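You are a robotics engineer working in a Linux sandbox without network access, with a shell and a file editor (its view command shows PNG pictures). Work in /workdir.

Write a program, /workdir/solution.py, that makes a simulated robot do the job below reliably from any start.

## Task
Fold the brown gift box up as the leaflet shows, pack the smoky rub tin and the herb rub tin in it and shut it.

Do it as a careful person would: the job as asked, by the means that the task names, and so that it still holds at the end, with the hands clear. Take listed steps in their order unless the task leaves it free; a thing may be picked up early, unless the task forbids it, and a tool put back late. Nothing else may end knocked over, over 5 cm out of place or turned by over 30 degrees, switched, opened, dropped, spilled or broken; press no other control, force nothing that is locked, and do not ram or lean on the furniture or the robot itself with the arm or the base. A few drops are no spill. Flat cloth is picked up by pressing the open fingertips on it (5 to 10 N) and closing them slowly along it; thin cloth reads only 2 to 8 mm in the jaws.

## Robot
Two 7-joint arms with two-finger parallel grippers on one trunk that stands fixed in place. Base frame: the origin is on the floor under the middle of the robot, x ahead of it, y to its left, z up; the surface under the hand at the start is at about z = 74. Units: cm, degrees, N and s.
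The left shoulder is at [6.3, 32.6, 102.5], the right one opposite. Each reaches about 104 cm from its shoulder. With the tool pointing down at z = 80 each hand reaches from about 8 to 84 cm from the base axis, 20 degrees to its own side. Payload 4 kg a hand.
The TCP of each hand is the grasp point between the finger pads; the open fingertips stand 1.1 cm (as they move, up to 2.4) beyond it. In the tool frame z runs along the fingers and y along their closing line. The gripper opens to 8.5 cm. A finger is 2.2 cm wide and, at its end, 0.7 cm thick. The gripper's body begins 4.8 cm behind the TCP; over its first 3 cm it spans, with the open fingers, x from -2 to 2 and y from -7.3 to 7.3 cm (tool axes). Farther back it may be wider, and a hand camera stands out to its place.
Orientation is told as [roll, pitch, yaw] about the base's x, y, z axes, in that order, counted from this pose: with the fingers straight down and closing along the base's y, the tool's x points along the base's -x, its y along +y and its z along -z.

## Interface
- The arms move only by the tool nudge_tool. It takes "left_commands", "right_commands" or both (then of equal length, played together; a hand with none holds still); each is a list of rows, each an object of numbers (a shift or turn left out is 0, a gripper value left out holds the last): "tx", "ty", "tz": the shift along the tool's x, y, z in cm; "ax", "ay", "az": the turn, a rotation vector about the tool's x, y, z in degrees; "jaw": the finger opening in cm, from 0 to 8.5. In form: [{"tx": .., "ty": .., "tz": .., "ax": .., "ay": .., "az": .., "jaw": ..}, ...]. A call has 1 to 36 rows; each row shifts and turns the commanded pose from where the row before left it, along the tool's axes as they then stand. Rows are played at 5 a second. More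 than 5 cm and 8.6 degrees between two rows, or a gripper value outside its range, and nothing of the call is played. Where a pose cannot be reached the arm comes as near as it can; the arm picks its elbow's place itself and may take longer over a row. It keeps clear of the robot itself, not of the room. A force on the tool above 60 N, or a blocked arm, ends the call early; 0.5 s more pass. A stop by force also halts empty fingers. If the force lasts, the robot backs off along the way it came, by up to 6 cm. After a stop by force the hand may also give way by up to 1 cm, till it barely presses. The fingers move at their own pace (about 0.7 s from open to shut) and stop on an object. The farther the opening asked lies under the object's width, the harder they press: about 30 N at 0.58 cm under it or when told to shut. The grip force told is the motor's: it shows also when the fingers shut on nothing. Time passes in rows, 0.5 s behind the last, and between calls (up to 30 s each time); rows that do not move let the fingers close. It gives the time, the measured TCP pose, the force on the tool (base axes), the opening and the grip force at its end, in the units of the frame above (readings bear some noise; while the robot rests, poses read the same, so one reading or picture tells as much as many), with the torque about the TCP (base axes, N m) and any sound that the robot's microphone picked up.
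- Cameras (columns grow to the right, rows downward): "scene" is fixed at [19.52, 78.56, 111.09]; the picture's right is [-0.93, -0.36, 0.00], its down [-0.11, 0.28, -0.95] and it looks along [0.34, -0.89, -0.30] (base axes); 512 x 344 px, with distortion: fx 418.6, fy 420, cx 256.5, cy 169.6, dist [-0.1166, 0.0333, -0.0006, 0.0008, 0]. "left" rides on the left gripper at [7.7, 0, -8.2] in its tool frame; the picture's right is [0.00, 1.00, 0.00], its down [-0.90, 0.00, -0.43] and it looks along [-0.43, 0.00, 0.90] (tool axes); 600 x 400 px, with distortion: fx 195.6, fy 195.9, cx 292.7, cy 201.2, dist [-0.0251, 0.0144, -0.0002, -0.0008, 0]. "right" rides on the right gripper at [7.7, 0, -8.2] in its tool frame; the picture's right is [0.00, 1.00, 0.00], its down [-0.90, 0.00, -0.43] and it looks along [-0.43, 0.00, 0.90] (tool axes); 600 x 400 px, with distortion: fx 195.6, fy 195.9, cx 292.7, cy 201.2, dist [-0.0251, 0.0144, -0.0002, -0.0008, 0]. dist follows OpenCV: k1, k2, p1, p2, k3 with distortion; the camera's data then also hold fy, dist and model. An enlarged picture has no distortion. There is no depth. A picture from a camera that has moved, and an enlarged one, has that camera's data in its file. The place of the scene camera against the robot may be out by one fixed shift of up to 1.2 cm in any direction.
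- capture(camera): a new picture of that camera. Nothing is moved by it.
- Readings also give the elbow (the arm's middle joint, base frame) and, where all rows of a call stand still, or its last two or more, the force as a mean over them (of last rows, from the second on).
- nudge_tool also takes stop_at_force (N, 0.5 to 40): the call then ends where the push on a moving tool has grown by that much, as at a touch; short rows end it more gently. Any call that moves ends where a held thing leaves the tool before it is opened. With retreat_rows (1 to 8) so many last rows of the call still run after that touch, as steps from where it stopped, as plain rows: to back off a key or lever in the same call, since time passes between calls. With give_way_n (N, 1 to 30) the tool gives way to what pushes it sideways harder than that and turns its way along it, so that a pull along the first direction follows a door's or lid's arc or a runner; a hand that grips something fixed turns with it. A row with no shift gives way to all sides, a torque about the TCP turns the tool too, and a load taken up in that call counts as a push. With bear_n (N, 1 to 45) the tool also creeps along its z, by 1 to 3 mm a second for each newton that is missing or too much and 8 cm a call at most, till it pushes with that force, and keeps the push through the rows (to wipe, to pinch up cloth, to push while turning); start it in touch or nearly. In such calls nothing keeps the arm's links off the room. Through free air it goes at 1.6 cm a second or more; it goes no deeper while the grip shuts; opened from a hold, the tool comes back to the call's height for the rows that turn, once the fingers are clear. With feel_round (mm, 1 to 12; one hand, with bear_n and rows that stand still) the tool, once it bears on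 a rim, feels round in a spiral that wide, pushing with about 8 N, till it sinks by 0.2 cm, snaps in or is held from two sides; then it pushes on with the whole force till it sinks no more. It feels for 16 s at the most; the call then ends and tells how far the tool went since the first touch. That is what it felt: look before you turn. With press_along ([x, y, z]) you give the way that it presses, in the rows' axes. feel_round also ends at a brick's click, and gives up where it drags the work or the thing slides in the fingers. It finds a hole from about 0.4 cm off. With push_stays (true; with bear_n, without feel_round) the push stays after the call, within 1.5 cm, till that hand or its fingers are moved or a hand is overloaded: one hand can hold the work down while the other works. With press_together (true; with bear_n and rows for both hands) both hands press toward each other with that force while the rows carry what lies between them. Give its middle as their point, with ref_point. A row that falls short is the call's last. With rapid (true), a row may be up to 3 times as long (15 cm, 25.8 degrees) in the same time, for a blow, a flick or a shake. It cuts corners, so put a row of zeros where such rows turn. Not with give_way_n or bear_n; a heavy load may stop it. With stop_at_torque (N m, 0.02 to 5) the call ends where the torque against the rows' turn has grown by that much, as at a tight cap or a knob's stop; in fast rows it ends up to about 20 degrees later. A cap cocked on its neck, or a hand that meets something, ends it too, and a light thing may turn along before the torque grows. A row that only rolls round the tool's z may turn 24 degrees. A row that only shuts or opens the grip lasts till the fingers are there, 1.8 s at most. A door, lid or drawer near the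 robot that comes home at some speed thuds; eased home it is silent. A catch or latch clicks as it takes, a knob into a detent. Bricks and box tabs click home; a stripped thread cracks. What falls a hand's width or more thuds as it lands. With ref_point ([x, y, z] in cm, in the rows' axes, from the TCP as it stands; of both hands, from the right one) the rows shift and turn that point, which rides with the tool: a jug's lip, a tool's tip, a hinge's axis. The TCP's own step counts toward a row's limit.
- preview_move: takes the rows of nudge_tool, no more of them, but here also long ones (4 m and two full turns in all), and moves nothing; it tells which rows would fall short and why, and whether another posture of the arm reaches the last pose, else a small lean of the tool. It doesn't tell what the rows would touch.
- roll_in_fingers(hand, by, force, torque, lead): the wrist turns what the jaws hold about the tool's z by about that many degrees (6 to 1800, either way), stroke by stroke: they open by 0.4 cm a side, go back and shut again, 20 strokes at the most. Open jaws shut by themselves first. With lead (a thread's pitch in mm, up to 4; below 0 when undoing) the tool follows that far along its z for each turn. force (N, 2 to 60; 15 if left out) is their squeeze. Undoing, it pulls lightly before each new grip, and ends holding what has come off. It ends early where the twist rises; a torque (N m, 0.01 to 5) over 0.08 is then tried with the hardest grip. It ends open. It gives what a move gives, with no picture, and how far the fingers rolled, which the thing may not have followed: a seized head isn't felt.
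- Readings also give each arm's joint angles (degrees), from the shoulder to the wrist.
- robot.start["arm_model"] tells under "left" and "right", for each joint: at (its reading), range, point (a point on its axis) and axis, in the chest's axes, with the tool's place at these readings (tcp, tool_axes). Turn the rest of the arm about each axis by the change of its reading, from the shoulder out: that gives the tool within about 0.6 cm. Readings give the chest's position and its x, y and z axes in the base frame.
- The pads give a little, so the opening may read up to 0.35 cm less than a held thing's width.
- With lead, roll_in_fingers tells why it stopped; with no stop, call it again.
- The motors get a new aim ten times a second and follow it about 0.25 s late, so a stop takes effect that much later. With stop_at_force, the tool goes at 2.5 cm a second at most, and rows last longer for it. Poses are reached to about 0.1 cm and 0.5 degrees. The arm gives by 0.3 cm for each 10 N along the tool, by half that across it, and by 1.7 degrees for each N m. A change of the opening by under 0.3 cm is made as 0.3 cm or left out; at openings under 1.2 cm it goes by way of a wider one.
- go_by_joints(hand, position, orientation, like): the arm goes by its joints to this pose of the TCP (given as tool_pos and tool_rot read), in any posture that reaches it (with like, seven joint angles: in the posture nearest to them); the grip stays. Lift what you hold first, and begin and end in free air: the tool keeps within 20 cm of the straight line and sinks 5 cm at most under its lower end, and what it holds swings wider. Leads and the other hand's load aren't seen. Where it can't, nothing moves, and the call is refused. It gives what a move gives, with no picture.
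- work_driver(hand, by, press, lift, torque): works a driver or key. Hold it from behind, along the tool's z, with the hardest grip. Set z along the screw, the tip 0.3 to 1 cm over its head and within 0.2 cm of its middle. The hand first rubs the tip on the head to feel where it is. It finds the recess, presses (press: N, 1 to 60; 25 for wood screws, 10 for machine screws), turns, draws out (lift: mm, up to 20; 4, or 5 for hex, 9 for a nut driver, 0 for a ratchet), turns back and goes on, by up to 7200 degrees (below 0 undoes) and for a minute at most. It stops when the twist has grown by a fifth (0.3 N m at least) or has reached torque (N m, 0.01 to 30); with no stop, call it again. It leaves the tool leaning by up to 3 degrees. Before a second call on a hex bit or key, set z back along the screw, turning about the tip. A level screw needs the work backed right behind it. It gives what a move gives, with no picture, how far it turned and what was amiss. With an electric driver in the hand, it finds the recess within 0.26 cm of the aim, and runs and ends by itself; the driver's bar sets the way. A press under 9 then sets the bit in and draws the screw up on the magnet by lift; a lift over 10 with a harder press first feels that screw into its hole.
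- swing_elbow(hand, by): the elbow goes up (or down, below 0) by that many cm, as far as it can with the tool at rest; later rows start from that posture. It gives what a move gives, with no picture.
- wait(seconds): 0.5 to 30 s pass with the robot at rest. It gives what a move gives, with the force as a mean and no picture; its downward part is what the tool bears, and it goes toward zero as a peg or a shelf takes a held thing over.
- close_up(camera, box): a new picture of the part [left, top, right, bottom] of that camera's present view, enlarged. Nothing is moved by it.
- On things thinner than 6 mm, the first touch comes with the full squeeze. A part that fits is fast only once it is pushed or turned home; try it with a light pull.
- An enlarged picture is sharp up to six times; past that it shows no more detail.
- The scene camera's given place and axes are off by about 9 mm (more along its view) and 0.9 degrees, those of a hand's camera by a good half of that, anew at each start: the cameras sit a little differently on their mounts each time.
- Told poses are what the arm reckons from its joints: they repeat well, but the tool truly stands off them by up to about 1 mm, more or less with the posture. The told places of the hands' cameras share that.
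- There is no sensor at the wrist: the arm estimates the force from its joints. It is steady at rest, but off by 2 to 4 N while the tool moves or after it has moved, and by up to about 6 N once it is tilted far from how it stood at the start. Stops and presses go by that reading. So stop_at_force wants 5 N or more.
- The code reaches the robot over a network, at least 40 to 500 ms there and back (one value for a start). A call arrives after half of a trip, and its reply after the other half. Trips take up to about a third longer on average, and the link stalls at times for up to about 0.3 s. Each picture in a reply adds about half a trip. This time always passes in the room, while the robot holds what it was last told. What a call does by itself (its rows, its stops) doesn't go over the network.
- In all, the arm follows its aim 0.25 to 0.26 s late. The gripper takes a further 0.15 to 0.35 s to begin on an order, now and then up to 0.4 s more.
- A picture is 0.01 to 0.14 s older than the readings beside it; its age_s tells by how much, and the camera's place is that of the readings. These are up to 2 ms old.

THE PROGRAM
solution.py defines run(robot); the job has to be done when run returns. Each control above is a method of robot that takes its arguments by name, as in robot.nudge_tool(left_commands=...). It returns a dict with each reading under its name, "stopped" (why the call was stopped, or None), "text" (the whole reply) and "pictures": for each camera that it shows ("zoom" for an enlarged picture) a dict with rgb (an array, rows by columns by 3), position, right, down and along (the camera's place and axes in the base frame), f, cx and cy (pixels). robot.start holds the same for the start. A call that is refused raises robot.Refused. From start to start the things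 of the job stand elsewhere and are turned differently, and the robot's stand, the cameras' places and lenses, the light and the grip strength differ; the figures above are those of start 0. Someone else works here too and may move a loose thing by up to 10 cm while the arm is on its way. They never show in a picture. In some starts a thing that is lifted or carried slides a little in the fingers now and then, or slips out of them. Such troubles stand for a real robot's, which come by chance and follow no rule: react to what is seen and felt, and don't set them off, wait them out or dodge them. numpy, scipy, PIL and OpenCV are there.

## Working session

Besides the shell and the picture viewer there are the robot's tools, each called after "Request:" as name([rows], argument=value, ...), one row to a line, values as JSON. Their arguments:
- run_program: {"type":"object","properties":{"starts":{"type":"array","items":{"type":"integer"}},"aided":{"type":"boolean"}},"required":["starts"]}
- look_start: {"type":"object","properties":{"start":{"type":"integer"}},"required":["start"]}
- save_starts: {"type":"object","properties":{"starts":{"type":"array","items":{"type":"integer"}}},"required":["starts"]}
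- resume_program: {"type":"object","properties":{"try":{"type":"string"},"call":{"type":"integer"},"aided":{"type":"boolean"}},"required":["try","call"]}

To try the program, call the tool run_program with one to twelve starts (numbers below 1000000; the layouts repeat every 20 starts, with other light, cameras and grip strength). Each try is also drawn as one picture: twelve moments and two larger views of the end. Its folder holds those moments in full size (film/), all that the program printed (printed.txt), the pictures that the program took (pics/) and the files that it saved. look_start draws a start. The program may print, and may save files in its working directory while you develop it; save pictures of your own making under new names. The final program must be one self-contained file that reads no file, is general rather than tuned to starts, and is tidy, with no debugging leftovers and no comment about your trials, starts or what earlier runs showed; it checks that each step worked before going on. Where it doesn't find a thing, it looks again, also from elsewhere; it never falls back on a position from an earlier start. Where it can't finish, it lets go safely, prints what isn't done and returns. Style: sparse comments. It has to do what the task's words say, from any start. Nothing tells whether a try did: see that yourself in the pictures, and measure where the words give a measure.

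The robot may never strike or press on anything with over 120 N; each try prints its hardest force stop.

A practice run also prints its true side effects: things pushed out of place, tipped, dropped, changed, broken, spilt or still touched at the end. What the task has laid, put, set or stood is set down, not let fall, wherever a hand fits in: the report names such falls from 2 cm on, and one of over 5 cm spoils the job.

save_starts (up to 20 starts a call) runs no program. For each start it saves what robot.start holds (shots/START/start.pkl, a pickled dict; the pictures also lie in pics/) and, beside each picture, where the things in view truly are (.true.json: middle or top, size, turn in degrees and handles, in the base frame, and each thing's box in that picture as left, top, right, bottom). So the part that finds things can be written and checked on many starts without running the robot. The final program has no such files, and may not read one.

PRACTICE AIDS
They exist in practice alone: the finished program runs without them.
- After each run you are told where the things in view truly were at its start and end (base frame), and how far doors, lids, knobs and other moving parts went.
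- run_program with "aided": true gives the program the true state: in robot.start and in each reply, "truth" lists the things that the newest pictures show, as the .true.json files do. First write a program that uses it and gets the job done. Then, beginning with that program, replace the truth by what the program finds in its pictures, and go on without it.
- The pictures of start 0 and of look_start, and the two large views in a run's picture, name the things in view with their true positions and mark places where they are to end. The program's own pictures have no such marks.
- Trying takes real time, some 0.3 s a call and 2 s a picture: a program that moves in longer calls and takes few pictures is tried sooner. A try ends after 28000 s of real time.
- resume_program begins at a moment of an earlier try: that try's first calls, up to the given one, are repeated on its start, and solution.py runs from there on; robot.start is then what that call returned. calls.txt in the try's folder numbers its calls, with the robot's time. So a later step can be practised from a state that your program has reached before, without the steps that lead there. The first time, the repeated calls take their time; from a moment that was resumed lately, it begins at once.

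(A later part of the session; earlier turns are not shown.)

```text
truly, parts that move: brown gift box left front ear turns from 90 (shut) to 0 (open) degrees: -0 at the start, -0.1 to 158 on the way, 89.4 at the end; brown gift box front wall turns from 90 (shut) to 0 (open) degrees: 0 at the start, 0 to 123.7 on the way, 89.2 at the end; brown gift box left outer wall turns from 90 (shut) to 0 (open) degrees: -0 at the start, -0 to 90.5 on the way, 89.5 at the end; brown gift box left wall top turns from 90 (shut) to 0 (open) degrees: -0 at the start, -0 to 99.1 on the way, 83.9 at the end; brown gift box left inner wall turns from 90 (shut) to 0 (open) degrees: -0 at the start, -0 to 109.1 on the way, 95.3 at the end; brown gift box left back ear turns from 90 (shut) to 0 (open) degrees: 0 at the start, -78.8 to 157.7 on the way, 89.5 at the end; brown gift box right front ear turns from 90 (shut) to 0 (open) degrees: -0 at the start, -0 to 156.7 on the way, 89.4 at the end; brown gift box back wall turns from 90 (shut) to 0 (open) degrees: -0 at the start, -0 to 163.6 on the way, 91.3 at the end

start 183: the program ran to its end; ended at 953 s after 378 calls; force stops 0; side effects: none; picture: runs/041_start183/film.png
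truly, at the start (base frame, cm): brown gift box middle [51.8, -11.8, 74.1], turned -30.0 degrees; smoky rub tin middle [45.5, 13.6, 75.2], turned -177.0 degrees; brown gift box inside top [52.0, -11.5, 74.3], turned -30.0 degrees; herb rub tin middle [37.7, -21.0, 75.2], turned 6.0 degrees; brown gift box left lid wing middle [51.7, 6.4, 74.1], turned to 0.0 degrees (shut 90.0, open 0.0); brown gift box left back ear middle [46.8, 0.0, 74.1], turned to 0.0 degrees (shut 90.0, open 0.0); brown gift box right front ear middle [56.7, -23.6, 74.1], turned to -0.0 degrees (shut 90.0, open 0.0); brown gift box left inner wall middle [36.9, -3.2, 74.1], turned to -0.0 degrees (shut 90.0, open 0.0); brown gift box left wall top middle [39.5, -4.7, 74.1], turned to -0.0 degrees (shut 90.0, open 0.0); brown gift box left outer wall middle [42.2, -6.2, 74.1], turned to -0.0 degrees (shut 90.0, open 0.0); brown gift box lid middle [59.6, 1.7, 74.1], turned to -0.0 degrees (shut 90.0, open 0.0); brown gift box back wall middle [55.7, -5.0, 74.1], turned to -0.0 degrees (shut 90.0, open 0.0); brown gift box tuck flap middle [63.3, 8.1, 74.1], turned to -0.0 degrees (shut 90.0, open 0.0); brown gift box right inner wall middle [66.6, -20.4, 74.1], turned to -0.0 degrees (shut 90.0, open 0.0); brown gift box right wall top middle [64.0, -18.9, 74.1], turned to -0.0 degrees (shut 90.0, open 0.0); brown gift box front wall middle [47.8, -18.6, 74.1], turned to 0.0 degrees (shut 90.0, open 0.0)
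truly, at the end (base frame, cm): brown gift box right wall top middle [51.6, -26.2, 79.7], turned to 82.4 degrees (shut 90.0, open 0.0); brown gift box right lid wing middle [51.1, -25.6, 77.4], turned to 89.2 degrees (shut 90.0, open 0.0); brown gift box right inner wall middle [51.3, -25.9, 77.1], turned to 96.8 degrees (shut 90.0, open 0.0); brown gift box right outer wall middle [51.9, -26.4, 76.9], turned to 89.5 degrees (shut 90.0, open 0.0); brown gift box lid middle [45.8, -20.7, 79.4], turned to 91.3 degrees (shut 90.0, open 0.0); brown gift box front wall middle [42.2, -24.5, 76.9], turned to 89.1 degrees (shut 90.0, open 0.0); brown gift box tuck flap middle [42.4, -24.3, 76.8], turned to 88.2 degrees (shut 90.0, open 0.0); brown gift box left wall top middle [39.9, -15.3, 79.7], turned to 82.1 degrees (shut 90.0, open 0.0); brown gift box left lid wing middle [40.5, -15.7, 77.4], turned to 88.9 degrees (shut 90.0, open 0.0); brown gift box back wall middle [49.2, -17.0, 76.9], turned to 91.4 degrees (shut 90.0, open 0.0); brown gift box left inner wall middle [40.2, -15.5, 77.1], turned to 97.1 degrees (shut 90.0, open 0.0); brown gift box left outer wall middle [39.7, -15.0, 76.9], turned to 89.5 degrees (shut 90.0, open 0.0); gift box leaflet middle [86.8, -7.7, 87.3], turned -93.0 degrees
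truly, parts that move: brown gift box left lid wing turns from 90 (shut) to 0 (open) degrees: 0 at the start, 0 to 168.4 on the way, 88.9 at the end; brown gift box left back ear turns from 90 (shut) to 0 (open) degrees: 0 at the start, -78.8 to 154.5 on the way, 89.5 at the end; brown gift box right front ear turns from 90 (shut) to 0 (open) degrees: -0 at the start, -0.1 to 156.3 on the way, 89.4 at the end; brown gift box left inner wall turns from 90 (shut) to 0 (open) degrees: -0 at the start, -0 to 109.5 on the way, 97.1 at the end; brown gift box left wall top turns from 90 (shut) to 0 (open) degrees: -0 at the start, -0 to 98.6 on the way, 82.1 at the end; brown gift box left outer wall turns from 90 (shut) to 0 (open) degrees: -0 at the start, -0 to 90 on the way, 89.5 at the end; brown gift box lid turns from 90 (shut) to 0 (open) degrees: -0 at the start, -66.4 to 91.3 on the way, 91.3 at the end; brown gift box back wall turns from 90 (shut) to 0 (open) degrees: -0 at the start, -0 to 164.2 on the way, 91.4 at the end

start 185: the program ran to its end; ended at 398 s after 146 calls; force stops 2, the hardest at 60 N; side effects: none; picture: runs/041_start185/film.png
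truly, at the start (base frame, cm): brown gift box middle [35.3, 3.8, 74.1], turned -72.0 degrees; smoky rub tin middle [34.3, 26.9, 75.2], turned 145.0 degrees; brown gift box inside top [35.7, 3.9, 74.3], turned -72.0 degrees; herb rub tin middle [34.3, -27.8, 75.2], turned 106.0 degrees; brown gift box right inner wall middle [40.5, -12.6, 74.1], turned to -0.0 degrees (shut 90.0, open 0.0); brown gift box right wall top middle [39.6, -9.7, 74.1], turned to -0.0 degrees (shut 90.0, open 0.0); brown gift box right outer wall middle [38.6, -6.8, 74.1], turned to -0.0 degrees (shut 90.0, open 0.0); brown gift box left lid wing middle [47.5, 17.3, 74.1], turned to 0.0 degrees (shut 90.0, open 0.0); brown gift box right back ear middle [45.8, -3.6, 74.1], turned to 0.0 degrees (shut 90.0, open 0.0); brown gift box left back ear middle [39.6, 15.9, 74.1], turned to 0.0 degrees (shut 90.0, open 0.0); brown gift box right front ear middle [31.0, -8.3, 74.1], turned to -0.0 degrees (shut 90.0, open 0.0); brown gift box left inner wall middle [30.1, 20.2, 74.1], turned to -0.0 degrees (shut 90.0, open 0.0); brown gift box right lid wing middle [53.0, -0.2, 74.1], turned to 0.0 degrees (shut 90.0, open 0.0); brown gift box left wall top middle [31.0, 17.3, 74.1], turned to -0.0 degrees (shut 90.0, open 0.0); brown gift box left outer wall middle [31.9, 14.4, 74.1], turned to -0.0 degrees (shut 90.0, open 0.0); brown gift box lid middle [50.2, 8.5, 74.1], turned to -0.0 degrees (shut 90.0, open 0.0)
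truly, at the end (base frame, cm): brown gift box middle [44.6, -4.2, 74.1], turned -12.0 degrees; smoky rub tin middle [59.0, 26.9, 75.2], turned 145.0 degrees; brown gift box inside top [44.7, -3.8, 74.3], turned -12.0 degrees; herb rub tin middle [34.3, -27.8, 75.2], turned 106.0 degrees; brown gift box tuck flap middle [46.3, 3.5, 89.4], turned to -33.6 degrees (shut 90.0, open 0.0); brown gift box lid middle [46.3, 3.9, 82.4], turned to 66.3 degrees (shut 90.0, open 0.0); brown gift box left lid wing middle [37.3, 5.8, 82.4], turned to 0.1 degrees (shut 90.0, open 0.0); brown gift box front wall middle [43.3, -10.4, 76.6], turned to 65.3 degrees (shut 90.0, open 0.0); brown gift box right lid wing middle [55.3, 2.0, 82.4], turned to 0.3 degrees (shut 90.0, open 0.0); brown gift box right front ear middle [53.4, -12.4, 76.5], turned to -0.1 degrees (shut 90.0, open 0.0); brown gift box back wall middle [46.1, 3.0, 75.8], turned to 37.7 degrees (shut 90.0, open 0.0); brown gift box left front ear middle [33.3, -8.2, 76.5], turned to -0.1 degrees (shut 90.0, open 0.0); brown gift box left back ear middle [36.1, 5.0, 75.8], turned to 0.7 degrees (shut 90.0, open 0.0); brown gift box right outer wall middle [55.5, -6.5, 74.2], turned to 0.8 degrees (shut 90.0, open 0.0); brown gift box right back ear middle [56.1, 0.7, 75.8], turned to 0.5 degrees (shut 90.0, open 0.0); brown gift box right wall top middle [58.5, -7.1, 74.2], turned to -0.1 degrees (shut 90.0, open 0.0)
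truly, parts that move: brown gift box right inner wall turns from 90 (shut) to 0 (open) degrees: -0 at the start, -0 to -0 on the way, -0 at the end; brown gift box right wall top turns from 90 (shut) to 0 (open) degrees: -0 at the start, -0.1 to -0 on the way, -0.1 at the end; brown gift box right outer wall turns from 90 (shut) to 0 (open) degrees: -0 at the start, -0 to 0.9 on the way, 0.8 at the end; brown gift box left lid wing turns from 90 (shut) to 0 (open) degrees: 0 at the start, 0 to 0.1 on the way, 0.1 at the end; brown gift box right back ear turns from 90 (shut) to 0 (open) degrees: 0 at the start, 0 to 0.5 on the way, 0.5 at the end; brown gift box left back ear turns from 90 (shut) to 0 (open) degrees: 0 at the start, 0 to 0.8 on the way, 0.7 at the end; brown gift box right front ear turns from 90 (shut) to 0 (open) degrees: -0 at the start, -0.1 to 0.2 on the way, -0.1 at the end; brown gift box left inner wall turns from 90 (shut) to 0 (open) degrees: -0 at the start, -0 to -0 on the way, -0 at the end
Trying again: the arm was stopped: stopped in row 3 (left hand): the force on the tool passed its limit at 60 N (the readings are from after the stop); the commanded pose is now the measured one
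Trying again: the arm was stopped: stopped in row 3 (left hand): the force on the tool passed its limit at 60 N (the readings are from after the stop); the commanded pose is now the measured one
Trying again: the box has been moved
Trying again: the box has been moved
Trying again: the box has been moved
Not done, from folding the back wall on: it did not work in several tries

start 187: the program ran to its end; ended at 902 s after 391 calls; force stops 0; side effects: none; picture: runs/041_start187/film.png
truly, at the start (base frame, cm): brown gift box middle [39.3, -10.9, 74.1], turned -114.0 degrees; smoky rub tin middle [55.3, 18.8, 75.2], turned -178.0 degrees; brown gift box inside top [39.7, -11.1, 74.3], turned -114.0 degrees; herb rub tin middle [40.3, -34.8, 75.2], turned 73.0 degrees; brown gift box right lid wing middle [49.9, -25.7, 74.1], turned to 0.0 degrees (shut 90.0, open 0.0); brown gift box right back ear middle [42.2, -23.4, 74.1], turned to 0.0 degrees (shut 90.0, open 0.0); brown gift box left inner wall middle [46.3, 4.8, 74.1], turned to -0.0 degrees (shut 90.0, open 0.0); brown gift box left wall top middle [45.0, 2.1, 74.1], turned to -0.0 degrees (shut 90.0, open 0.0); brown gift box left back ear middle [50.5, -4.7, 74.1], turned to 0.0 degrees (shut 90.0, open 0.0); brown gift box left outer wall middle [43.8, -0.8, 74.1], turned to -0.0 degrees (shut 90.0, open 0.0); brown gift box lid middle [53.6, -17.2, 74.1], turned to -0.0 degrees (shut 90.0, open 0.0); brown gift box right wall top middle [33.6, -23.9, 74.1], turned to -0.0 degrees (shut 90.0, open 0.0); brown gift box right outer wall middle [34.8, -21.1, 74.1], turned to -0.0 degrees (shut 90.0, open 0.0); brown gift box back wall middle [46.5, -14.1, 74.1], turned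 to -0.0 degrees (shut 90.0, open 0.0); brown gift box right inner wall middle [32.3, -26.6, 74.1], turned to -0.0 degrees (shut 90.0, open 0.0); brown gift box left lid wing middle [57.4, -8.9, 74.1], turned to 0.0 degrees (shut 90.0, open 0.0)
truly, at the end (base frame, cm): brown gift box right wall top middle [51.6, -26.6, 79.7], turned to 81.9 degrees (shut 90.0, open 0.0); brown gift box right lid wing middle [51.1, -26.0, 77.4], turned to 88.9 degrees (shut 90.0, open 0.0); brown gift box right inner wall middle [51.3, -26.3, 77.1], turned to 97.2 degrees (shut 90.0, open 0.0); brown gift box right outer wall middle [51.9, -26.8, 76.9], turned to 89.5 degrees (shut 90.0, open 0.0); brown gift box lid middle [45.7, -21.1, 79.4], turned to 91.3 degrees (shut 90.0, open 0.0); brown gift box front wall middle [42.2, -24.9, 76.9], turned to 89.1 degrees (shut 90.0, open 0.0); brown gift box tuck flap middle [42.4, -24.7, 76.8], turned to 88.2 degrees (shut 90.0, open 0.0); brown gift box left wall top middle [39.8, -15.7, 79.7], turned to 84.0 degrees (shut 90.0, open 0.0); brown gift box left lid wing middle [40.5, -16.2, 77.4], turned to 88.9 degrees (shut 90.0, open 0.0); brown gift box back wall middle [49.2, -17.4, 76.9], turned to 91.3 degrees (shut 90.0, open 0.0); brown gift box left outer wall middle [39.6, -15.5, 76.9], turned to 89.5 degrees (shut 90.0, open 0.0); brown gift box left inner wall middle [40.1, -15.9, 77.1], turned to 95.2 degrees (shut 90.0, open 0.0); gift box leaflet middle [85.4, -12.3, 87.3], turned -105.0 degrees
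truly, parts that move: brown gift box right lid wing turns from 90 (shut) to 0 (open) degrees: 0 at the start, 0 to 172 on the way, 88.9 at the end; brown gift box right back ear turns from 90 (shut) to 0 (open) degrees: 0 at the start, -78.8 to 156.1 on the way, 89.5 at the end; brown gift box left inner wall turns from 90 (shut) to 0 (open) degrees: -0 at the start, -0 to 108.6 on the way, 95.2 at the end; brown gift box left wall top turns from 90 (shut) to 0 (open) degrees: -0 at the start, -0 to 99.2 on the way, 84 at the end; brown gift box left back ear turns from 90 (shut) to 0 (open) degrees: 0 at the start, -78.8 to 153.6 on the way, 89.5 at the end; brown gift box left outer wall turns from 90 (shut) to 0 (open) degrees: -0 at the start, -0 to 90.4 on the way, 89.5 at the end; brown gift box lid turns from 90 (shut) to 0 (open) degrees: -0 at the start, -66.1 to 91.3 on the way, 91.3 at the end; brown gift box right wall top turns from 90 (shut) to 0 (open) degrees: -0 at the start, -0 to 90 on the way, 81.9 at the end
Trying again: the smoky rub tin is not where it was

start 193: the program ran to its end; ended at 929 s after 375 calls; force stops 0; side effects: none; picture: runs/041_start193/film.png
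truly, at the start (base frame, cm): brown gift box middle [37.8, 0.3, 74.1], turned -161.0 degrees; smoky rub tin middle [37.7, 16.8, 75.2], turned -68.0 degrees; brown gift box inside top [37.9, -0.1, 74.3], turned -161.0 degrees; herb rub tin middle [29.2, -41.2, 75.2], turned -3.0 degrees; brown gift box left inner wall middle [54.0, 5.9, 74.1], turned to -0.0 degrees (shut 90.0, open 0.0); brown gift box left wall top middle [51.2, 4.9, 74.1], turned to -0.0 degrees (shut 90.0, open 0.0); brown gift box left outer wall middle [48.2, 3.9, 74.1], turned to -0.0 degrees (shut 90.0, open 0.0); brown gift box left front ear middle [44.9, 10.9, 74.1], turned to -0.0 degrees (shut 90.0, open 0.0); gift box leaflet middle [71.7, -4.2, 87.3], turned -93.0 degrees; brown gift box left back ear middle [50.0, -3.7, 74.1], turned to 0.0 degrees (shut 90.0, open 0.0); brown gift box front wall middle [35.2, 7.7, 74.1], turned to 0.0 degrees (shut 90.0, open 0.0); brown gift box tuck flap middle [45.3, -21.5, 74.1], turned to -0.0 degrees (shut 90.0, open 0.0); brown gift box back wall middle [40.3, -7.2, 74.1], turned to -0.0 degrees (shut 90.0, open 0.0); brown gift box left lid wing middle [51.6, -11.6, 74.1], turned to 0.0 degrees (shut 90.0, open 0.0); brown gift box lid middle [42.9, -14.5, 74.1], turned to -0.0 degrees (shut 90.0, open 0.0); brown gift box right lid wing middle [34.2, -17.6, 74.1], turned to 0.0 degrees (shut 90.0, open 0.0)
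truly, at the end (base frame, cm): brown gift box right wall top middle [51.5, -20.3, 79.7], turned to 82.7 degrees (shut 90.0, open 0.0); brown gift box right lid wing middle [51.0, -19.8, 77.4], turned to 88.9 degrees (shut 90.0, open 0.0); brown gift box right outer wall middle [51.7, -20.6, 76.9], turned to 89.5 degrees (shut 90.0, open 0.0); brown gift box right inner wall middle [51.2, -20.1, 77.1], turned to 96.5 degrees (shut 90.0, open 0.0); brown gift box lid middle [45.6, -14.9, 79.4], turned to 91.4 degrees (shut 90.0, open 0.0); brown gift box front wall middle [42.1, -18.7, 76.9], turned to 89.2 degrees (shut 90.0, open 0.0); brown gift box tuck flap middle [42.3, -18.5, 76.8], turned to 88.1 degrees (shut 90.0, open 0.0); brown gift box left wall top middle [39.7, -9.4, 79.7], turned to 81.2 degrees (shut 90.0, open 0.0); brown gift box left lid wing middle [40.3, -9.9, 77.4], turned to 88.9 degrees (shut 90.0, open 0.0); brown gift box back wall middle [49.1, -11.2, 76.9], turned to 91.2 degrees (shut 90.0, open 0.0); brown gift box left inner wall middle [40.0, -9.7, 77.1], turned to 98.0 degrees (shut 90.0, open 0.0); brown gift box left outer wall middle [39.5, -9.2, 76.9], turned to 89.6 degrees (shut 90.0, open 0.0); gift box leaflet middle [73.4, -1.8, 87.3], turned -90.0 degrees
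truly, parts that move: brown gift box left inner wall turns from 90 (shut) to 0 (open) degrees: -0 at the start, -0 to 109.5 on the way, 98 at the end; brown gift box left wall top turns from 90 (shut) to 0 (open) degrees: -0 at the start, -0 to 99 on the way, 81.2 at the end; brown gift box left outer wall turns from 90 (shut) to 0 (open) degrees: -0 at the start, -0 to 90.6 on the way, 89.6 at the end; brown gift box left front ear turns from 90 (shut) to 0 (open) degrees: -0 at the start, -0.2 to 159.8 on the way, 89.4 at the end; brown gift box left back ear turns from 90 (shut) to 0 (open) degrees: 0 at the start, -78.8 to 158 on the way, 89.5 at the end; brown gift box front wall turns from 90 (shut) to 0 (open) degrees: 0 at the start, 0 to 123.7 on the way, 89.2 at the end; brown gift box tuck flap turns from 90 (shut) to 0 (open) degrees: -0 at the start, -6.3 to 113.4 on the way, 88.1 at the end; brown gift box back wall turns from 90 (shut) to 0 (open) degrees: -0 at the start, -0 to 163.8 on the way, 91.2 at the end

start 194: the program ran to its end; ended at 933 s after 400 calls; force stops 0; side effects: none; picture: runs/041_start194/film.png
truly, at the start (base frame, cm): brown gift box middle [34.9, 15.3, 74.1], turned -124.0 degrees; smoky rub tin middle [27.2, 30.3, 75.2], turned 44.0 degrees; brown gift box inside top [35.2, 15.1, 74.3], turned -124.0 degrees; herb rub tin middle [38.5, -12.1, 75.2], turned 157.0 degrees; brown gift box right back ear middle [35.6, 2.5, 74.1], turned to 0.0 degrees (shut 90.0, open 0.0); brown gift box right lid wing middle [42.8, -1.1, 74.1], turned to 0.0 degrees (shut 90.0, open 0.0); brown gift box right outer wall middle [28.7, 6.1, 74.1], turned to -0.0 degrees (shut 90.0, open 0.0); brown gift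 box right wall top middle [27.0, 3.5, 74.1], turned to -0.0 degrees (shut 90.0, open 0.0); brown gift box back wall middle [41.4, 10.9, 74.1], turned to -0.0 degrees (shut 90.0, open 0.0); brown gift box lid middle [47.9, 6.6, 74.1], turned to -0.0 degrees (shut 90.0, open 0.0); brown gift box right inner wall middle [25.3, 1.0, 74.1], turned to -0.0 degrees (shut 90.0, open 0.0); brown gift box tuck flap middle [54.0, 2.5, 74.1], turned to -0.0 degrees (shut 90.0, open 0.0); brown gift box right front ear middle [22.7, 11.1, 74.1], turned to -0.0 degrees (shut 90.0, open 0.0); brown gift box left lid wing middle [53.0, 14.2, 74.1], turned to 0.0 degrees (shut 90.0, open 0.0); brown gift box left back ear middle [47.0, 19.5, 74.1], turned to 0.0 degrees (shut 90.0, open 0.0); brown gift box front wall middle [28.4, 19.7, 74.1], turned to 0.0 degrees (shut 90.0, open 0.0)
truly, at the end (base frame, cm): brown gift box right wall top middle [52.2, -22.4, 79.7], turned to 80.2 degrees (shut 90.0, open 0.0); brown gift box right lid wing middle [51.6, -21.8, 77.4], turned to 88.9 degrees (shut 90.0, open 0.0); brown gift box right inner wall middle [51.9, -22.1, 77.1], turned to 98.9 degrees (shut 90.0, open 0.0); brown gift box right outer wall middle [52.4, -22.6, 76.9], turned to 89.6 degrees (shut 90.0, open 0.0); brown gift box lid middle [46.3, -17.0, 79.4], turned to 91.3 degrees (shut 90.0, open 0.0); brown gift box front wall middle [42.7, -20.8, 76.9], turned to 89.1 degrees (shut 90.0, open 0.0); brown gift box tuck flap middle [42.9, -20.6, 76.8], turned to 88.2 degrees (shut 90.0, open 0.0); brown gift box left wall top middle [40.3, -11.6, 79.7], turned to 83.7 degrees (shut 90.0, open 0.0); brown gift box left lid wing middle [40.9, -12.1, 77.4], turned to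 88.9 degrees (shut 90.0, open 0.0); brown gift box back wall middle [49.7, -13.2, 76.9], turned to 91.4 degrees (shut 90.0, open 0.0); brown gift box left outer wall middle [40.1, -11.4, 76.9], turned to 89.5 degrees (shut 90.0, open 0.0); brown gift box left inner wall middle [40.6, -11.8, 77.1], turned to 95.5 degrees (shut 90.0, open 0.0); gift box leaflet middle [77.2, -2.3, 87.3], turned -83.0 degrees
truly, parts that move: brown gift box right back ear turns from 90 (shut) to 0 (open) degrees: 0 at the start, -78.8 to 166.1 on the way, 89.5 at the end; brown gift box right lid wing turns from 90 (shut) to 0 (open) degrees: 0 at the start, 0 to 172 on the way, 88.9 at the end; brown gift box right outer wall turns from 90 (shut) to 0 (open) degrees: -0 at the start, -0 to 90.5 on the way, 89.6 at the end; brown gift box right wall top turns from 90 (shut) to 0 (open) degrees: -0 at the start, -0 to 84.9 on the way, 80.2 at the end; brown gift box back wall turns from 90 (shut) to 0 (open) degrees: -0 at the start, -0 to 163.6 on the way, 91.4 at the end; brown gift box lid turns from 90 (shut) to 0 (open) degrees: -0 at the start, -66 to 91.3 on the way, 91.3 at the end; brown gift box right inner wall turns from 90 (shut) to 0 (open) degrees: -0 at the start, -0 to 111.5 on the way, 98.9 at the end; brown gift box tuck flap turns from 90 (shut) to 0 (open) degrees: -0 at the start, -5.8 to 113.3 on the way, 88.2 at the end
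Trying again: the smoky rub tin is not in the fingers

start 195: the program ran to its end; ended at 826 s after 338 calls; force stops 0; side effects: none; picture: runs/041_start195/film.png
truly, at the start (base frame, cm): brown gift box middle [56.6, 11.6, 74.1], turned -126.0 degrees; smoky rub tin middle [29.2, 16.6, 75.2], turned -115.0 degrees; brown gift box inside top [56.9, 11.4, 74.3], turned -126.0 degrees; herb rub tin middle [72.3, -23.8, 75.2], turned -10.0 degrees; brown gift box left front ear middle [56.4, 24.4, 74.1], turned to -0.0 degrees (shut 90.0, open 0.0); brown gift box left outer wall middle [63.2, 20.5, 74.1], turned to -0.0 degrees (shut 90.0, open 0.0); brown gift box front wall middle [50.2, 16.3, 74.1], turned to 0.0 degrees (shut 90.0, open 0.0); brown gift box left wall top middle [65.0, 23.0, 74.1], turned to -0.0 degrees (shut 90.0, open 0.0); brown gift box left inner wall middle [66.8, 25.4, 74.1], turned to -0.0 degrees (shut 90.0, open 0.0); brown gift box left back ear middle [68.9, 15.2, 74.1], turned to 0.0 degrees (shut 90.0, open 0.0); brown gift box right front ear middle [44.3, 8.0, 74.1], turned to -0.0 degrees (shut 90.0, open 0.0); brown gift box back wall middle [62.9, 6.9, 74.1], turned to -0.0 degrees (shut 90.0, open 0.0); brown gift box right outer wall middle [50.0, 2.7, 74.1], turned to -0.0 degrees (shut 90.0, open 0.0); brown gift box left lid wing middle [74.7, 9.7, 74.1], turned to 0.0 degrees (shut 90.0, open 0.0); brown gift box right wall top middle [48.2, 0.2, 74.1], turned to -0.0 degrees (shut 90.0, open 0.0); gift box leaflet middle [88.2, 28.8, 87.3], turned -45.0 degrees
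truly, at the end (base frame, cm): brown gift box left wall top middle [51.4, 26.3, 79.7], turned to 85.4 degrees (shut 90.0, open 0.0); brown gift box left lid wing middle [50.8, 25.7, 77.4], turned to 88.9 degrees (shut 90.0, open 0.0); brown gift box left outer wall middle [51.6, 26.5, 76.9], turned to 89.5 degrees (shut 90.0, open 0.0); brown gift box left inner wall middle [51.1, 26.1, 77.0], turned to 93.8 degrees (shut 90.0, open 0.0); brown gift box lid middle [45.5, 20.8, 79.4], turned to 91.3 degrees (shut 90.0, open 0.0); brown gift box front wall middle [42.0, 24.7, 76.9], turned to 89.1 degrees (shut 90.0, open 0.0); brown gift box tuck flap middle [42.2, 24.5, 76.8], turned to 88.2 degrees (shut 90.0, open 0.0); brown gift box right wall top middle [39.6, 15.4, 79.7], turned to 79.7 degrees (shut 90.0, open 0.0); brown gift box right lid wing middle [40.2, 15.9, 77.4], turned to 88.9 degrees (shut 90.0, open 0.0); brown gift box back wall middle [48.9, 17.1, 76.9], turned to 91.4 degrees (shut 90.0, open 0.0); brown gift box right inner wall middle [39.9, 15.7, 77.1], turned to 99.4 degrees (shut 90.0, open 0.0); brown gift box right outer wall middle [39.4, 15.2, 76.9], turned to 89.6 degrees (shut 90.0, open 0.0); gift box leaflet middle [88.2, 28.8, 87.3], turned -45.0 degrees
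truly, parts that move: brown gift box left front ear turns from 90 (shut) to 0 (open) degrees: -0 at the start, -0.2 to 160.4 on the way, 89.4 at the end; brown gift box left outer wall turns from 90 (shut) to 0 (open) degrees: -0 at the start, -0 to 90.3 on the way, 89.5 at the end; brown gift box front wall turns from 90 (shut) to 0 (open) degrees: 0 at the start, 0 to 123.1 on the way, 89.1 at the end; brown gift box left wall top turns from 90 (shut) to 0 (open) degrees: -0 at the start, -0 to 99 on the way, 85.4 at the end; brown gift box left inner wall turns from 90 (shut) to 0 (open) degrees: -0 at the start, -0 to 108.4 on the way, 93.8 at the end; brown gift box left back ear turns from 90 (shut) to 0 (open) degrees: 0 at the start, -78.8 to 145.9 on the way, 89.4 at the end; brown gift box right front ear turns from 90 (shut) to 0 (open) degrees: -0 at the start, -0 to 153.2 on the way, 89.4 at the end; brown gift box back wall turns from 90 (shut) to 0 (open) degrees: -0 at the start, -0.9 to 163.7 on the way, 91.4 at the end

start 198: the program ran to its end; ended at 397 s after 183 calls; force stops 0; side effects: none; picture: runs/041_start198/film.png
truly, at the start (base frame, cm): brown gift box middle [51.1, -3.8, 74.1], turned -89.0 degrees; smoky rub tin middle [37.5, 8.0, 75.2], turned 98.0 degrees; brown gift box inside top [51.5, -3.8, 74.3], turned -89.0 degrees; herb rub tin middle [50.5, -41.3, 75.2], turned -24.0 degrees; brown gift box left wall top middle [50.9, 10.4, 74.1], turned to -0.0 degrees (shut 90.0, open 0.0); brown gift box left inner wall middle [50.8, 13.4, 74.1], turned to -0.0 degrees (shut 90.0, open 0.0); brown gift box left outer wall middle [50.9, 7.3, 74.1], turned to -0.0 degrees (shut 90.0, open 0.0);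 brown gift box left back ear middle [58.7, 6.6, 74.1], turned to 0.0 degrees (shut 90.0, open 0.0); brown gift box left front ear middle [43.2, 6.3, 74.1], turned to -0.0 degrees (shut 90.0, open 0.0); brown gift box left lid wing middle [66.6, 5.6, 74.1], turned to 0.0 degrees (shut 90.0, open 0.0); brown gift box back wall middle [59.0, -3.7, 74.1], turned to -0.0 degrees (shut 90.0, open 0.0); brown gift box front wall middle [43.2, -3.9, 74.1], turned to 0.0 degrees (shut 90.0, open 0.0); brown gift box lid middle [66.7, -3.5, 74.1], turned to -0.0 degrees (shut 90.0, open 0.0); brown gift box right inner wall middle [51.4, -21.0, 74.1], turned to -0.0 degrees (shut 90.0, open 0.0); brown gift box right wall top middle [51.3, -18.0, 74.1], turned to -0.0 degrees (shut 90.0, open 0.0); brown gift box tuck flap middle [74.1, -3.4, 74.1], turned to -0.0 degrees (shut 90.0, open 0.0)
truly, at the end (base frame, cm): brown gift box middle [42.2, 3.4, 74.1], turned -169.0 degrees; smoky rub tin middle [35.1, 15.0, 75.2], turned 98.0 degrees; brown gift box inside top [42.3, 3.0, 74.3], turned -169.0 degrees; herb rub tin middle [61.1, -41.1, 75.2], turned -24.0 degrees; brown gift box tuck flap middle [43.3, -2.6, 89.8], turned to -32.9 degrees (shut 90.0, open 0.0); brown gift box lid middle [43.6, -3.7, 82.8], turned to 64.1 degrees (shut 90.0, open 0.0); brown gift box right lid wing middle [34.5, -5.4, 82.8], turned to 0.3 degrees (shut 90.0, open 0.0); brown gift box front wall middle [41.0, 9.5, 76.6], turned to 65.2 degrees (shut 90.0, open 0.0); brown gift box left front ear middle [51.1, 11.4, 76.5], turned to -0.1 degrees (shut 90.0, open 0.0); brown gift box left lid wing middle [52.6, -2.0, 82.9], turned to 0.1 degrees (shut 90.0, open 0.0); brown gift box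 right front ear middle [31.0, 7.6, 76.5], turned to -0.0 degrees (shut 90.0, open 0.0); brown gift box back wall middle [43.5, -3.6, 76.1], turned to 46.1 degrees (shut 90.0, open 0.0); brown gift box right back ear middle [33.5, -5.4, 76.0], turned to 0.3 degrees (shut 90.0, open 0.0); brown gift box left outer wall middle [53.1, 5.5, 74.2], turned to 0.3 degrees (shut 90.0, open 0.0); brown gift box left wall top middle [56.1, 6.0, 74.2], turned to -0.0 degrees (shut 90.0, open 0.0); brown gift box left back ear middle [53.6, -1.5, 76.0], turned to 0.2 degrees (shut 90.0, open 0.0)
truly, parts that move: brown gift box left wall top turns from 90 (shut) to 0 (open) degrees: -0 at the start, -0 to -0 on the way, -0 at the end; brown gift box left inner wall turns from 90 (shut) to 0 (open) degrees: -0 at the start, -0 to -0 on the way, -0 at the end; brown gift box left outer wall turns from 90 (shut) to 0 (open) degrees: -0 at the start, -0 to 1 on the way, 0.3 at the end; brown gift box left back ear turns from 90 (shut) to 0 (open) degrees: 0 at the start, 0 to 0.2 on the way, 0.2 at the end; brown gift box left front ear turns from 90 (shut) to 0 (open) degrees: -0 at the start, -0.1 to 0.2 on the way, -0.1 at the end; brown gift box left lid wing turns from 90 (shut) to 0 (open) degrees: 0 at the start, 0 to 0.1 on the way, 0.1 at the end; brown gift box back wall turns from 90 (shut) to 0 (open) degrees: -0 at the start, -0 to 103 on the way, 46.1 at the end; brown gift box front wall turns from 90 (shut) to 0 (open) degrees: 0 at the start, 0 to 87.4 on the way, 65.2 at the end
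Trying again: the card is not in the right hand
Trying again: the card is not in the right hand
Trying again: the card is not in the right hand
Not done, from folding the back wall on: it did not work in several tries

start 199: the program ran to its end; ended at 892 s after 376 calls; force stops 0; side effects: none; picture: runs/041_start199/film.png
truly, at the start (base frame, cm): brown gift box middle [40.8, -17.5, 74.1], turned -56.0 degrees; smoky rub tin middle [29.0, 22.1, 75.2], turned -92.0 degrees; brown gift box inside top [41.1, -17.3, 74.3], turned -56.0 degrees; herb rub tin middle [28.7, -41.3, 75.2], turned 79.0 degrees; brown gift box left back ear middle [41.6, -4.7, 74.1], turned to 0.0 degrees (shut 90.0, open 0.0); brown gift box left wall top middle [32.9, -5.7, 74.1], turned to -0.0 degrees (shut 90.0, open 0.0); brown gift box left inner wall middle [31.3, -3.2, 74.1], turned to -0.0 degrees (shut 90.0, open 0.0); brown gift box left outer wall middle [34.6, -8.3, 74.1], turned to -0.0 degrees (shut 90.0, open 0.0); brown gift box left lid wing middle [48.7, -1.1, 74.1], turned to 0.0 degrees (shut 90.0, open 0.0); brown gift box left front ear middle [28.7, -13.3, 74.1], turned to -0.0 degrees (shut 90.0, open 0.0); brown gift box back wall middle [47.4, -13.1, 74.1], turned to -0.0 degrees (shut 90.0, open 0.0); brown gift box right inner wall middle [50.4, -31.8, 74.1], turned to -0.0 degrees (shut 90.0, open 0.0); brown gift box lid middle [53.8, -8.8, 74.1], turned to -0.0 degrees (shut 90.0, open 0.0); brown gift box front wall middle [34.3, -21.9, 74.1], turned to 0.0 degrees (shut 90.0, open 0.0); brown gift box right wall top middle [48.7, -29.3, 74.1], turned to -0.0 degrees (shut 90.0, open 0.0); brown gift box tuck flap middle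 [59.9, -4.7, 74.1], turned to -0.0 degrees (shut 90.0, open 0.0)
truly, at the end (base frame, cm): brown gift box right wall top middle [51.7, -26.8, 79.7], turned to 83.6 degrees (shut 90.0, open 0.0); brown gift box right lid wing middle [51.2, -26.2, 77.4], turned to 88.9 degrees (shut 90.0, open 0.0); brown gift box right outer wall middle [52.0, -27.0, 76.9], turned to 89.5 degrees (shut 90.0, open 0.0); brown gift box right inner wall middle [51.4, -26.5, 77.1], turned to 95.6 degrees (shut 90.0, open 0.0); brown gift box lid middle [46.0, -21.2, 79.4], turned to 91.4 degrees (shut 90.0, open 0.0); brown gift box front wall middle [42.3, -25.0, 76.9], turned to 89.2 degrees (shut 90.0, open 0.0); brown gift box tuck flap middle [42.5, -24.8, 76.8], turned to 88.1 degrees (shut 90.0, open 0.0); brown gift box left wall top middle [40.2, -15.7, 79.7], turned to 81.2 degrees (shut 90.0, open 0.0); brown gift box left lid wing middle [40.8, -16.2, 77.4], turned to 88.9 degrees (shut 90.0, open 0.0); brown gift box back wall middle [49.5, -17.6, 76.9], turned to 91.2 degrees (shut 90.0, open 0.0); brown gift box left inner wall middle [40.4, -16.0, 77.1], turned to 98.0 degrees (shut 90.0, open 0.0); brown gift box left outer wall middle [39.9, -15.5, 76.9], turned to 89.6 degrees (shut 90.0, open 0.0); gift box leaflet middle [81.0, -6.3, 87.3], turned -98.0 degrees
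truly, parts that move: brown gift box left back ear turns from 90 (shut) to 0 (open) degrees: 0 at the start, -78.8 to 155.7 on the way, 89.5 at the end; brown gift box left wall top turns from 90 (shut) to 0 (open) degrees: -0 at the start, -0 to 99.1 on the way, 81.2 at the end; brown gift box left inner wall turns from 90 (shut) to 0 (open) degrees: -0 at the start, -0 to 108.1 on the way, 98 at the end; brown gift box left outer wall turns from 90 (shut) to 0 (open) degrees: -0 at the start, -0 to 90.5 on the way, 89.6 at the end; brown gift box left lid wing turns from 90 (shut) to 0 (open) degrees: 0 at the start, 0 to 166.2 on the way, 88.9 at the end; brown gift box left front ear turns from 90 (shut) to 0 (open) degrees: -0 at the start, -0 to 156.4 on the way, 89.4 at the end; brown gift box back wall turns from 90 (shut) to 0 (open) degrees: -0 at the start, -0 to 163.9 on the way, 91.2 at the end; brown gift box right inner wall turns from 90 (shut) to 0 (open) degrees: -0 at the start, -0 to 109.6 on the way, 95.6 at the end

start 192: the program ran to its end; ended at 854 s after 352 calls; force stops 0; side effects: none; picture: runs/041_start192/film.png
truly, at the start (base frame, cm): brown gift box middle [49.8, 5.0, 74.1], turned -15.0 degrees; smoky rub tin middle [44.5, 33.3, 75.2], turned -65.0 degrees; brown gift box inside top [49.9, 5.4, 74.3], turned -15.0 degrees; herb rub tin middle [43.2, -19.2, 75.2], turned 67.0 degrees; brown gift box left lid wing middle [44.8, 22.5, 74.1], turned to 0.0 degrees (shut 90.0, open 0.0); brown gift box lid middle [53.7, 20.2, 74.1], turned to -0.0 degrees (shut 90.0, open 0.0); brown gift box tuck flap middle [55.6, 27.3, 74.1], turned to -0.0 degrees (shut 90.0, open 0.0); brown gift box left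 back ear middle [41.8, 15.1, 74.1], turned to 0.0 degrees (shut 90.0, open 0.0); brown gift box back wall middle [51.8, 12.7, 74.1], turned to -0.0 degrees (shut 90.0, open 0.0); brown gift box right lid wing middle [62.6, 17.9, 74.1], turned to 0.0 degrees (shut 90.0, open 0.0); brown gift box left outer wall middle [39.0, 7.8, 74.1], turned to -0.0 degrees (shut 90.0, open 0.0); brown gift box right back ear middle [61.6, 10.0, 74.1], turned to 0.0 degrees (shut 90.0, open 0.0); brown gift box left wall top middle [36.0, 8.6, 74.1], turned to -0.0 degrees (shut 90.0, open 0.0); brown gift box left inner wall middle [33.1, 9.4, 74.1], turned to -0.0 degrees (shut 90.0, open 0.0); brown gift box front wall middle [47.8, -2.6, 74.1], turned to 0.0 degrees (shut 90.0, open 0.0); brown gift box left front ear middle [37.9, 0.1, 74.1], turned to -0.0 degrees (shut 90.0, open 0.0)
truly, at the end (base frame, cm): brown gift box middle [45.7, -21.1, 74.1], turned -44.0 degrees; brown gift box right wall top middle [51.5, -26.6, 79.7], turned to 85.0 degrees (shut 90.0, open 0.0); brown gift box right lid wing middle [51.0, -26.1, 77.5], turned to 88.9 degrees (shut 90.0, open 0.0); brown gift box right outer wall middle [51.7, -26.9, 76.9], turned to 89.5 degrees (shut 90.0, open 0.0); brown gift box right inner wall middle [51.2, -26.4, 77.0], turned to 94.3 degrees (shut 90.0, open 0.0); brown gift box lid middle [45.7, -21.1, 79.5], turned to 91.0 degrees (shut 90.0, open 0.0); brown gift box front wall middle [42.1, -24.9, 76.9], turned to 89.2 degrees (shut 90.0, open 0.0); brown gift box tuck flap middle [42.3, -24.7, 76.9], turned to 88.5 degrees (shut 90.0, open 0.0); brown gift box left wall top middle [39.9, -15.6, 79.7], turned to 82.7 degrees (shut 90.0, open 0.0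); brown gift box left lid wing middle [40.5, -16.1, 77.5], turned to 88.9 degrees (shut 90.0, open 0.0); brown gift box back wall middle [49.2, -17.4, 76.9], turned to 91.3 degrees (shut 90.0, open 0.0); brown gift box left inner wall middle [40.1, -15.9, 77.1], turned to 96.5 degrees (shut 90.0, open 0.0); brown gift box left outer wall middle [39.6, -15.4, 76.9], turned to 89.5 degrees (shut 90.0, open 0.0); gift box leaflet middle [81.0, 13.9, 87.3], turned -77.0 degrees
truly, parts that move: brown gift box left lid wing turns from 90 (shut) to 0 (open) degrees: 0 at the start, 0 to 170.9 on the way, 88.9 at the end; brown gift box lid turns from 90 (shut) to 0 (open) degrees: -0 at the start, -63 to 91 on the way, 91 at the end; brown gift box tuck flap turns from 90 (shut) to 0 (open) degrees: -0 at the start, -7.9 to 114.2 on the way, 88.5 at the end; brown gift box left back ear turns from 90 (shut) to 0 (open) degrees: 0 at the start, -78.8 to 159.7 on the way, 89.5 at the end; brown gift box back wall turns from 90 (shut) to 0 (open) degrees: -0 at the start, -0 to 163.6 on the way, 91.3 at the end; brown gift box right lid wing turns from 90 (shut) to 0 (open) degrees: 0 at the start, 0 to 172 on the way, 88.9 at the end; brown gift box left outer wall turns from 90 (shut) to 0 (open) degrees: -0 at the start, -0 to 90.5 on the way, 89.5 at the end; brown gift box right back ear turns from 90 (shut) to 0 (open) degrees: 0 at the start, -78.8 to 159.4 on the way, 89.4 at the end
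```

```bash
cd /workdir; ls runs/041_start185 runs/041_start185/film; ls runs/041_start185/pics | wc -l; sed -n 1,150p runs/041_start185/calls.txt | cut -c1-150 | sed -n 55,146p
```

```text
runs/041_start185:
calls.txt
film
film.png
pics
printed.txt
solution.py

runs/041_start185/film:
00_0s.png
01_22s.png
02_53s.png
03_69s.png
04_97s.png
05_116s.png
06_146s.png
07_178s.png
08_226s.png
09_279s.png
10_350s.png
11_398s.png
78
55 138.5 s nudge_tool
56 138.9 s capture
57 139.5 s capture
58 146.3 s nudge_tool
59 148.6 s nudge_tool
60 152.6 s nudge_tool
61 157.2 s nudge_tool
62 157.6 s capture
63 158.2 s capture
64 161.7 s nudge_tool
65 164.8 s nudge_tool
66 169.4 s nudge_tool
67 173.4 s nudge_tool
68 175.7 s nudge_tool
69 178.4 s nudge_tool
70 180.2 s nudge_tool
71 181.3 s nudge_tool
72 185.4 s nudge_tool
73 191.9 s nudge_tool
74 198.0 s nudge_tool
75 200.6 s nudge_tool
76 202.5 s nudge_tool
77 204.2 s nudge_tool
78 207.7 s nudge_tool
79 209.9 s nudge_tool
80 210.3 s capture
81 210.9 s capture
82 214.1 s nudge_tool
83 215.2 s nudge_tool
84 223.2 s nudge_tool
85 223.6 s capture
86 224.2 s capture
87 226.1 s nudge_tool
88 228.2 s nudge_tool
89 232.3 s nudge_tool
90 234.5 s nudge_tool
91 236.9 s nudge_tool
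92 238.8 s nudge_tool
93 241.3 s nudge_tool
94 245.8 s nudge_tool
95 249.0 s nudge_tool
96 251.3 s nudge_tool
97 252.8 s nudge_tool
98 254.2 s nudge_tool
99 255.7 s nudge_tool
100 257.2 s nudge_tool
101 258.7 s nudge_tool
102 260.1 s nudge_tool
103 261.6 s nudge_tool
104 263.1 s nudge_tool
105 264.5 s nudge_tool
106 279.4 s wait
107 285.3 s nudge_tool
108 287.0 s nudge_tool
109 289.0 s nudge_tool
110 290.9 s nudge_tool
111 292.7 s nudge_tool
112 293.8 s nudge_tool
113 297.3 s nudge_tool
114 299.0 s nudge_tool
115 302.4 s nudge_tool
116 302.8 s capture
117 303.4 s capture
118 313.5 s nudge_tool
119 314.6 s nudge_tool
120 322.8 s nudge_tool
121 323.2 s capture
122 323.8 s capture
123 326.0 s nudge_tool
124 329.5 s nudge_tool
125 331.8 s nudge_tool
126 332.1 s capture
127 332.7 s capture
128 342.3 s nudge_tool
129 350.5 s nudge_tool
130 350.9 s capture
131 351.4 s capture
132 353.5 s nudge_tool
133 357.0 s nudge_tool
134 359.3 s nudge_tool
135 359.6 s capture
136 360.2 s capture
137 370.6 s nudge_tool
138 378.8 s nudge_tool
139 379.2 s capture
140 379.8 s capture
141 381.9 s nudge_tool
142 385.3 s nudge_tool
143 387.6 s nudge_tool
144 388.0 s capture
145 388.5 s capture
146 397.7 s nudge_tool
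```

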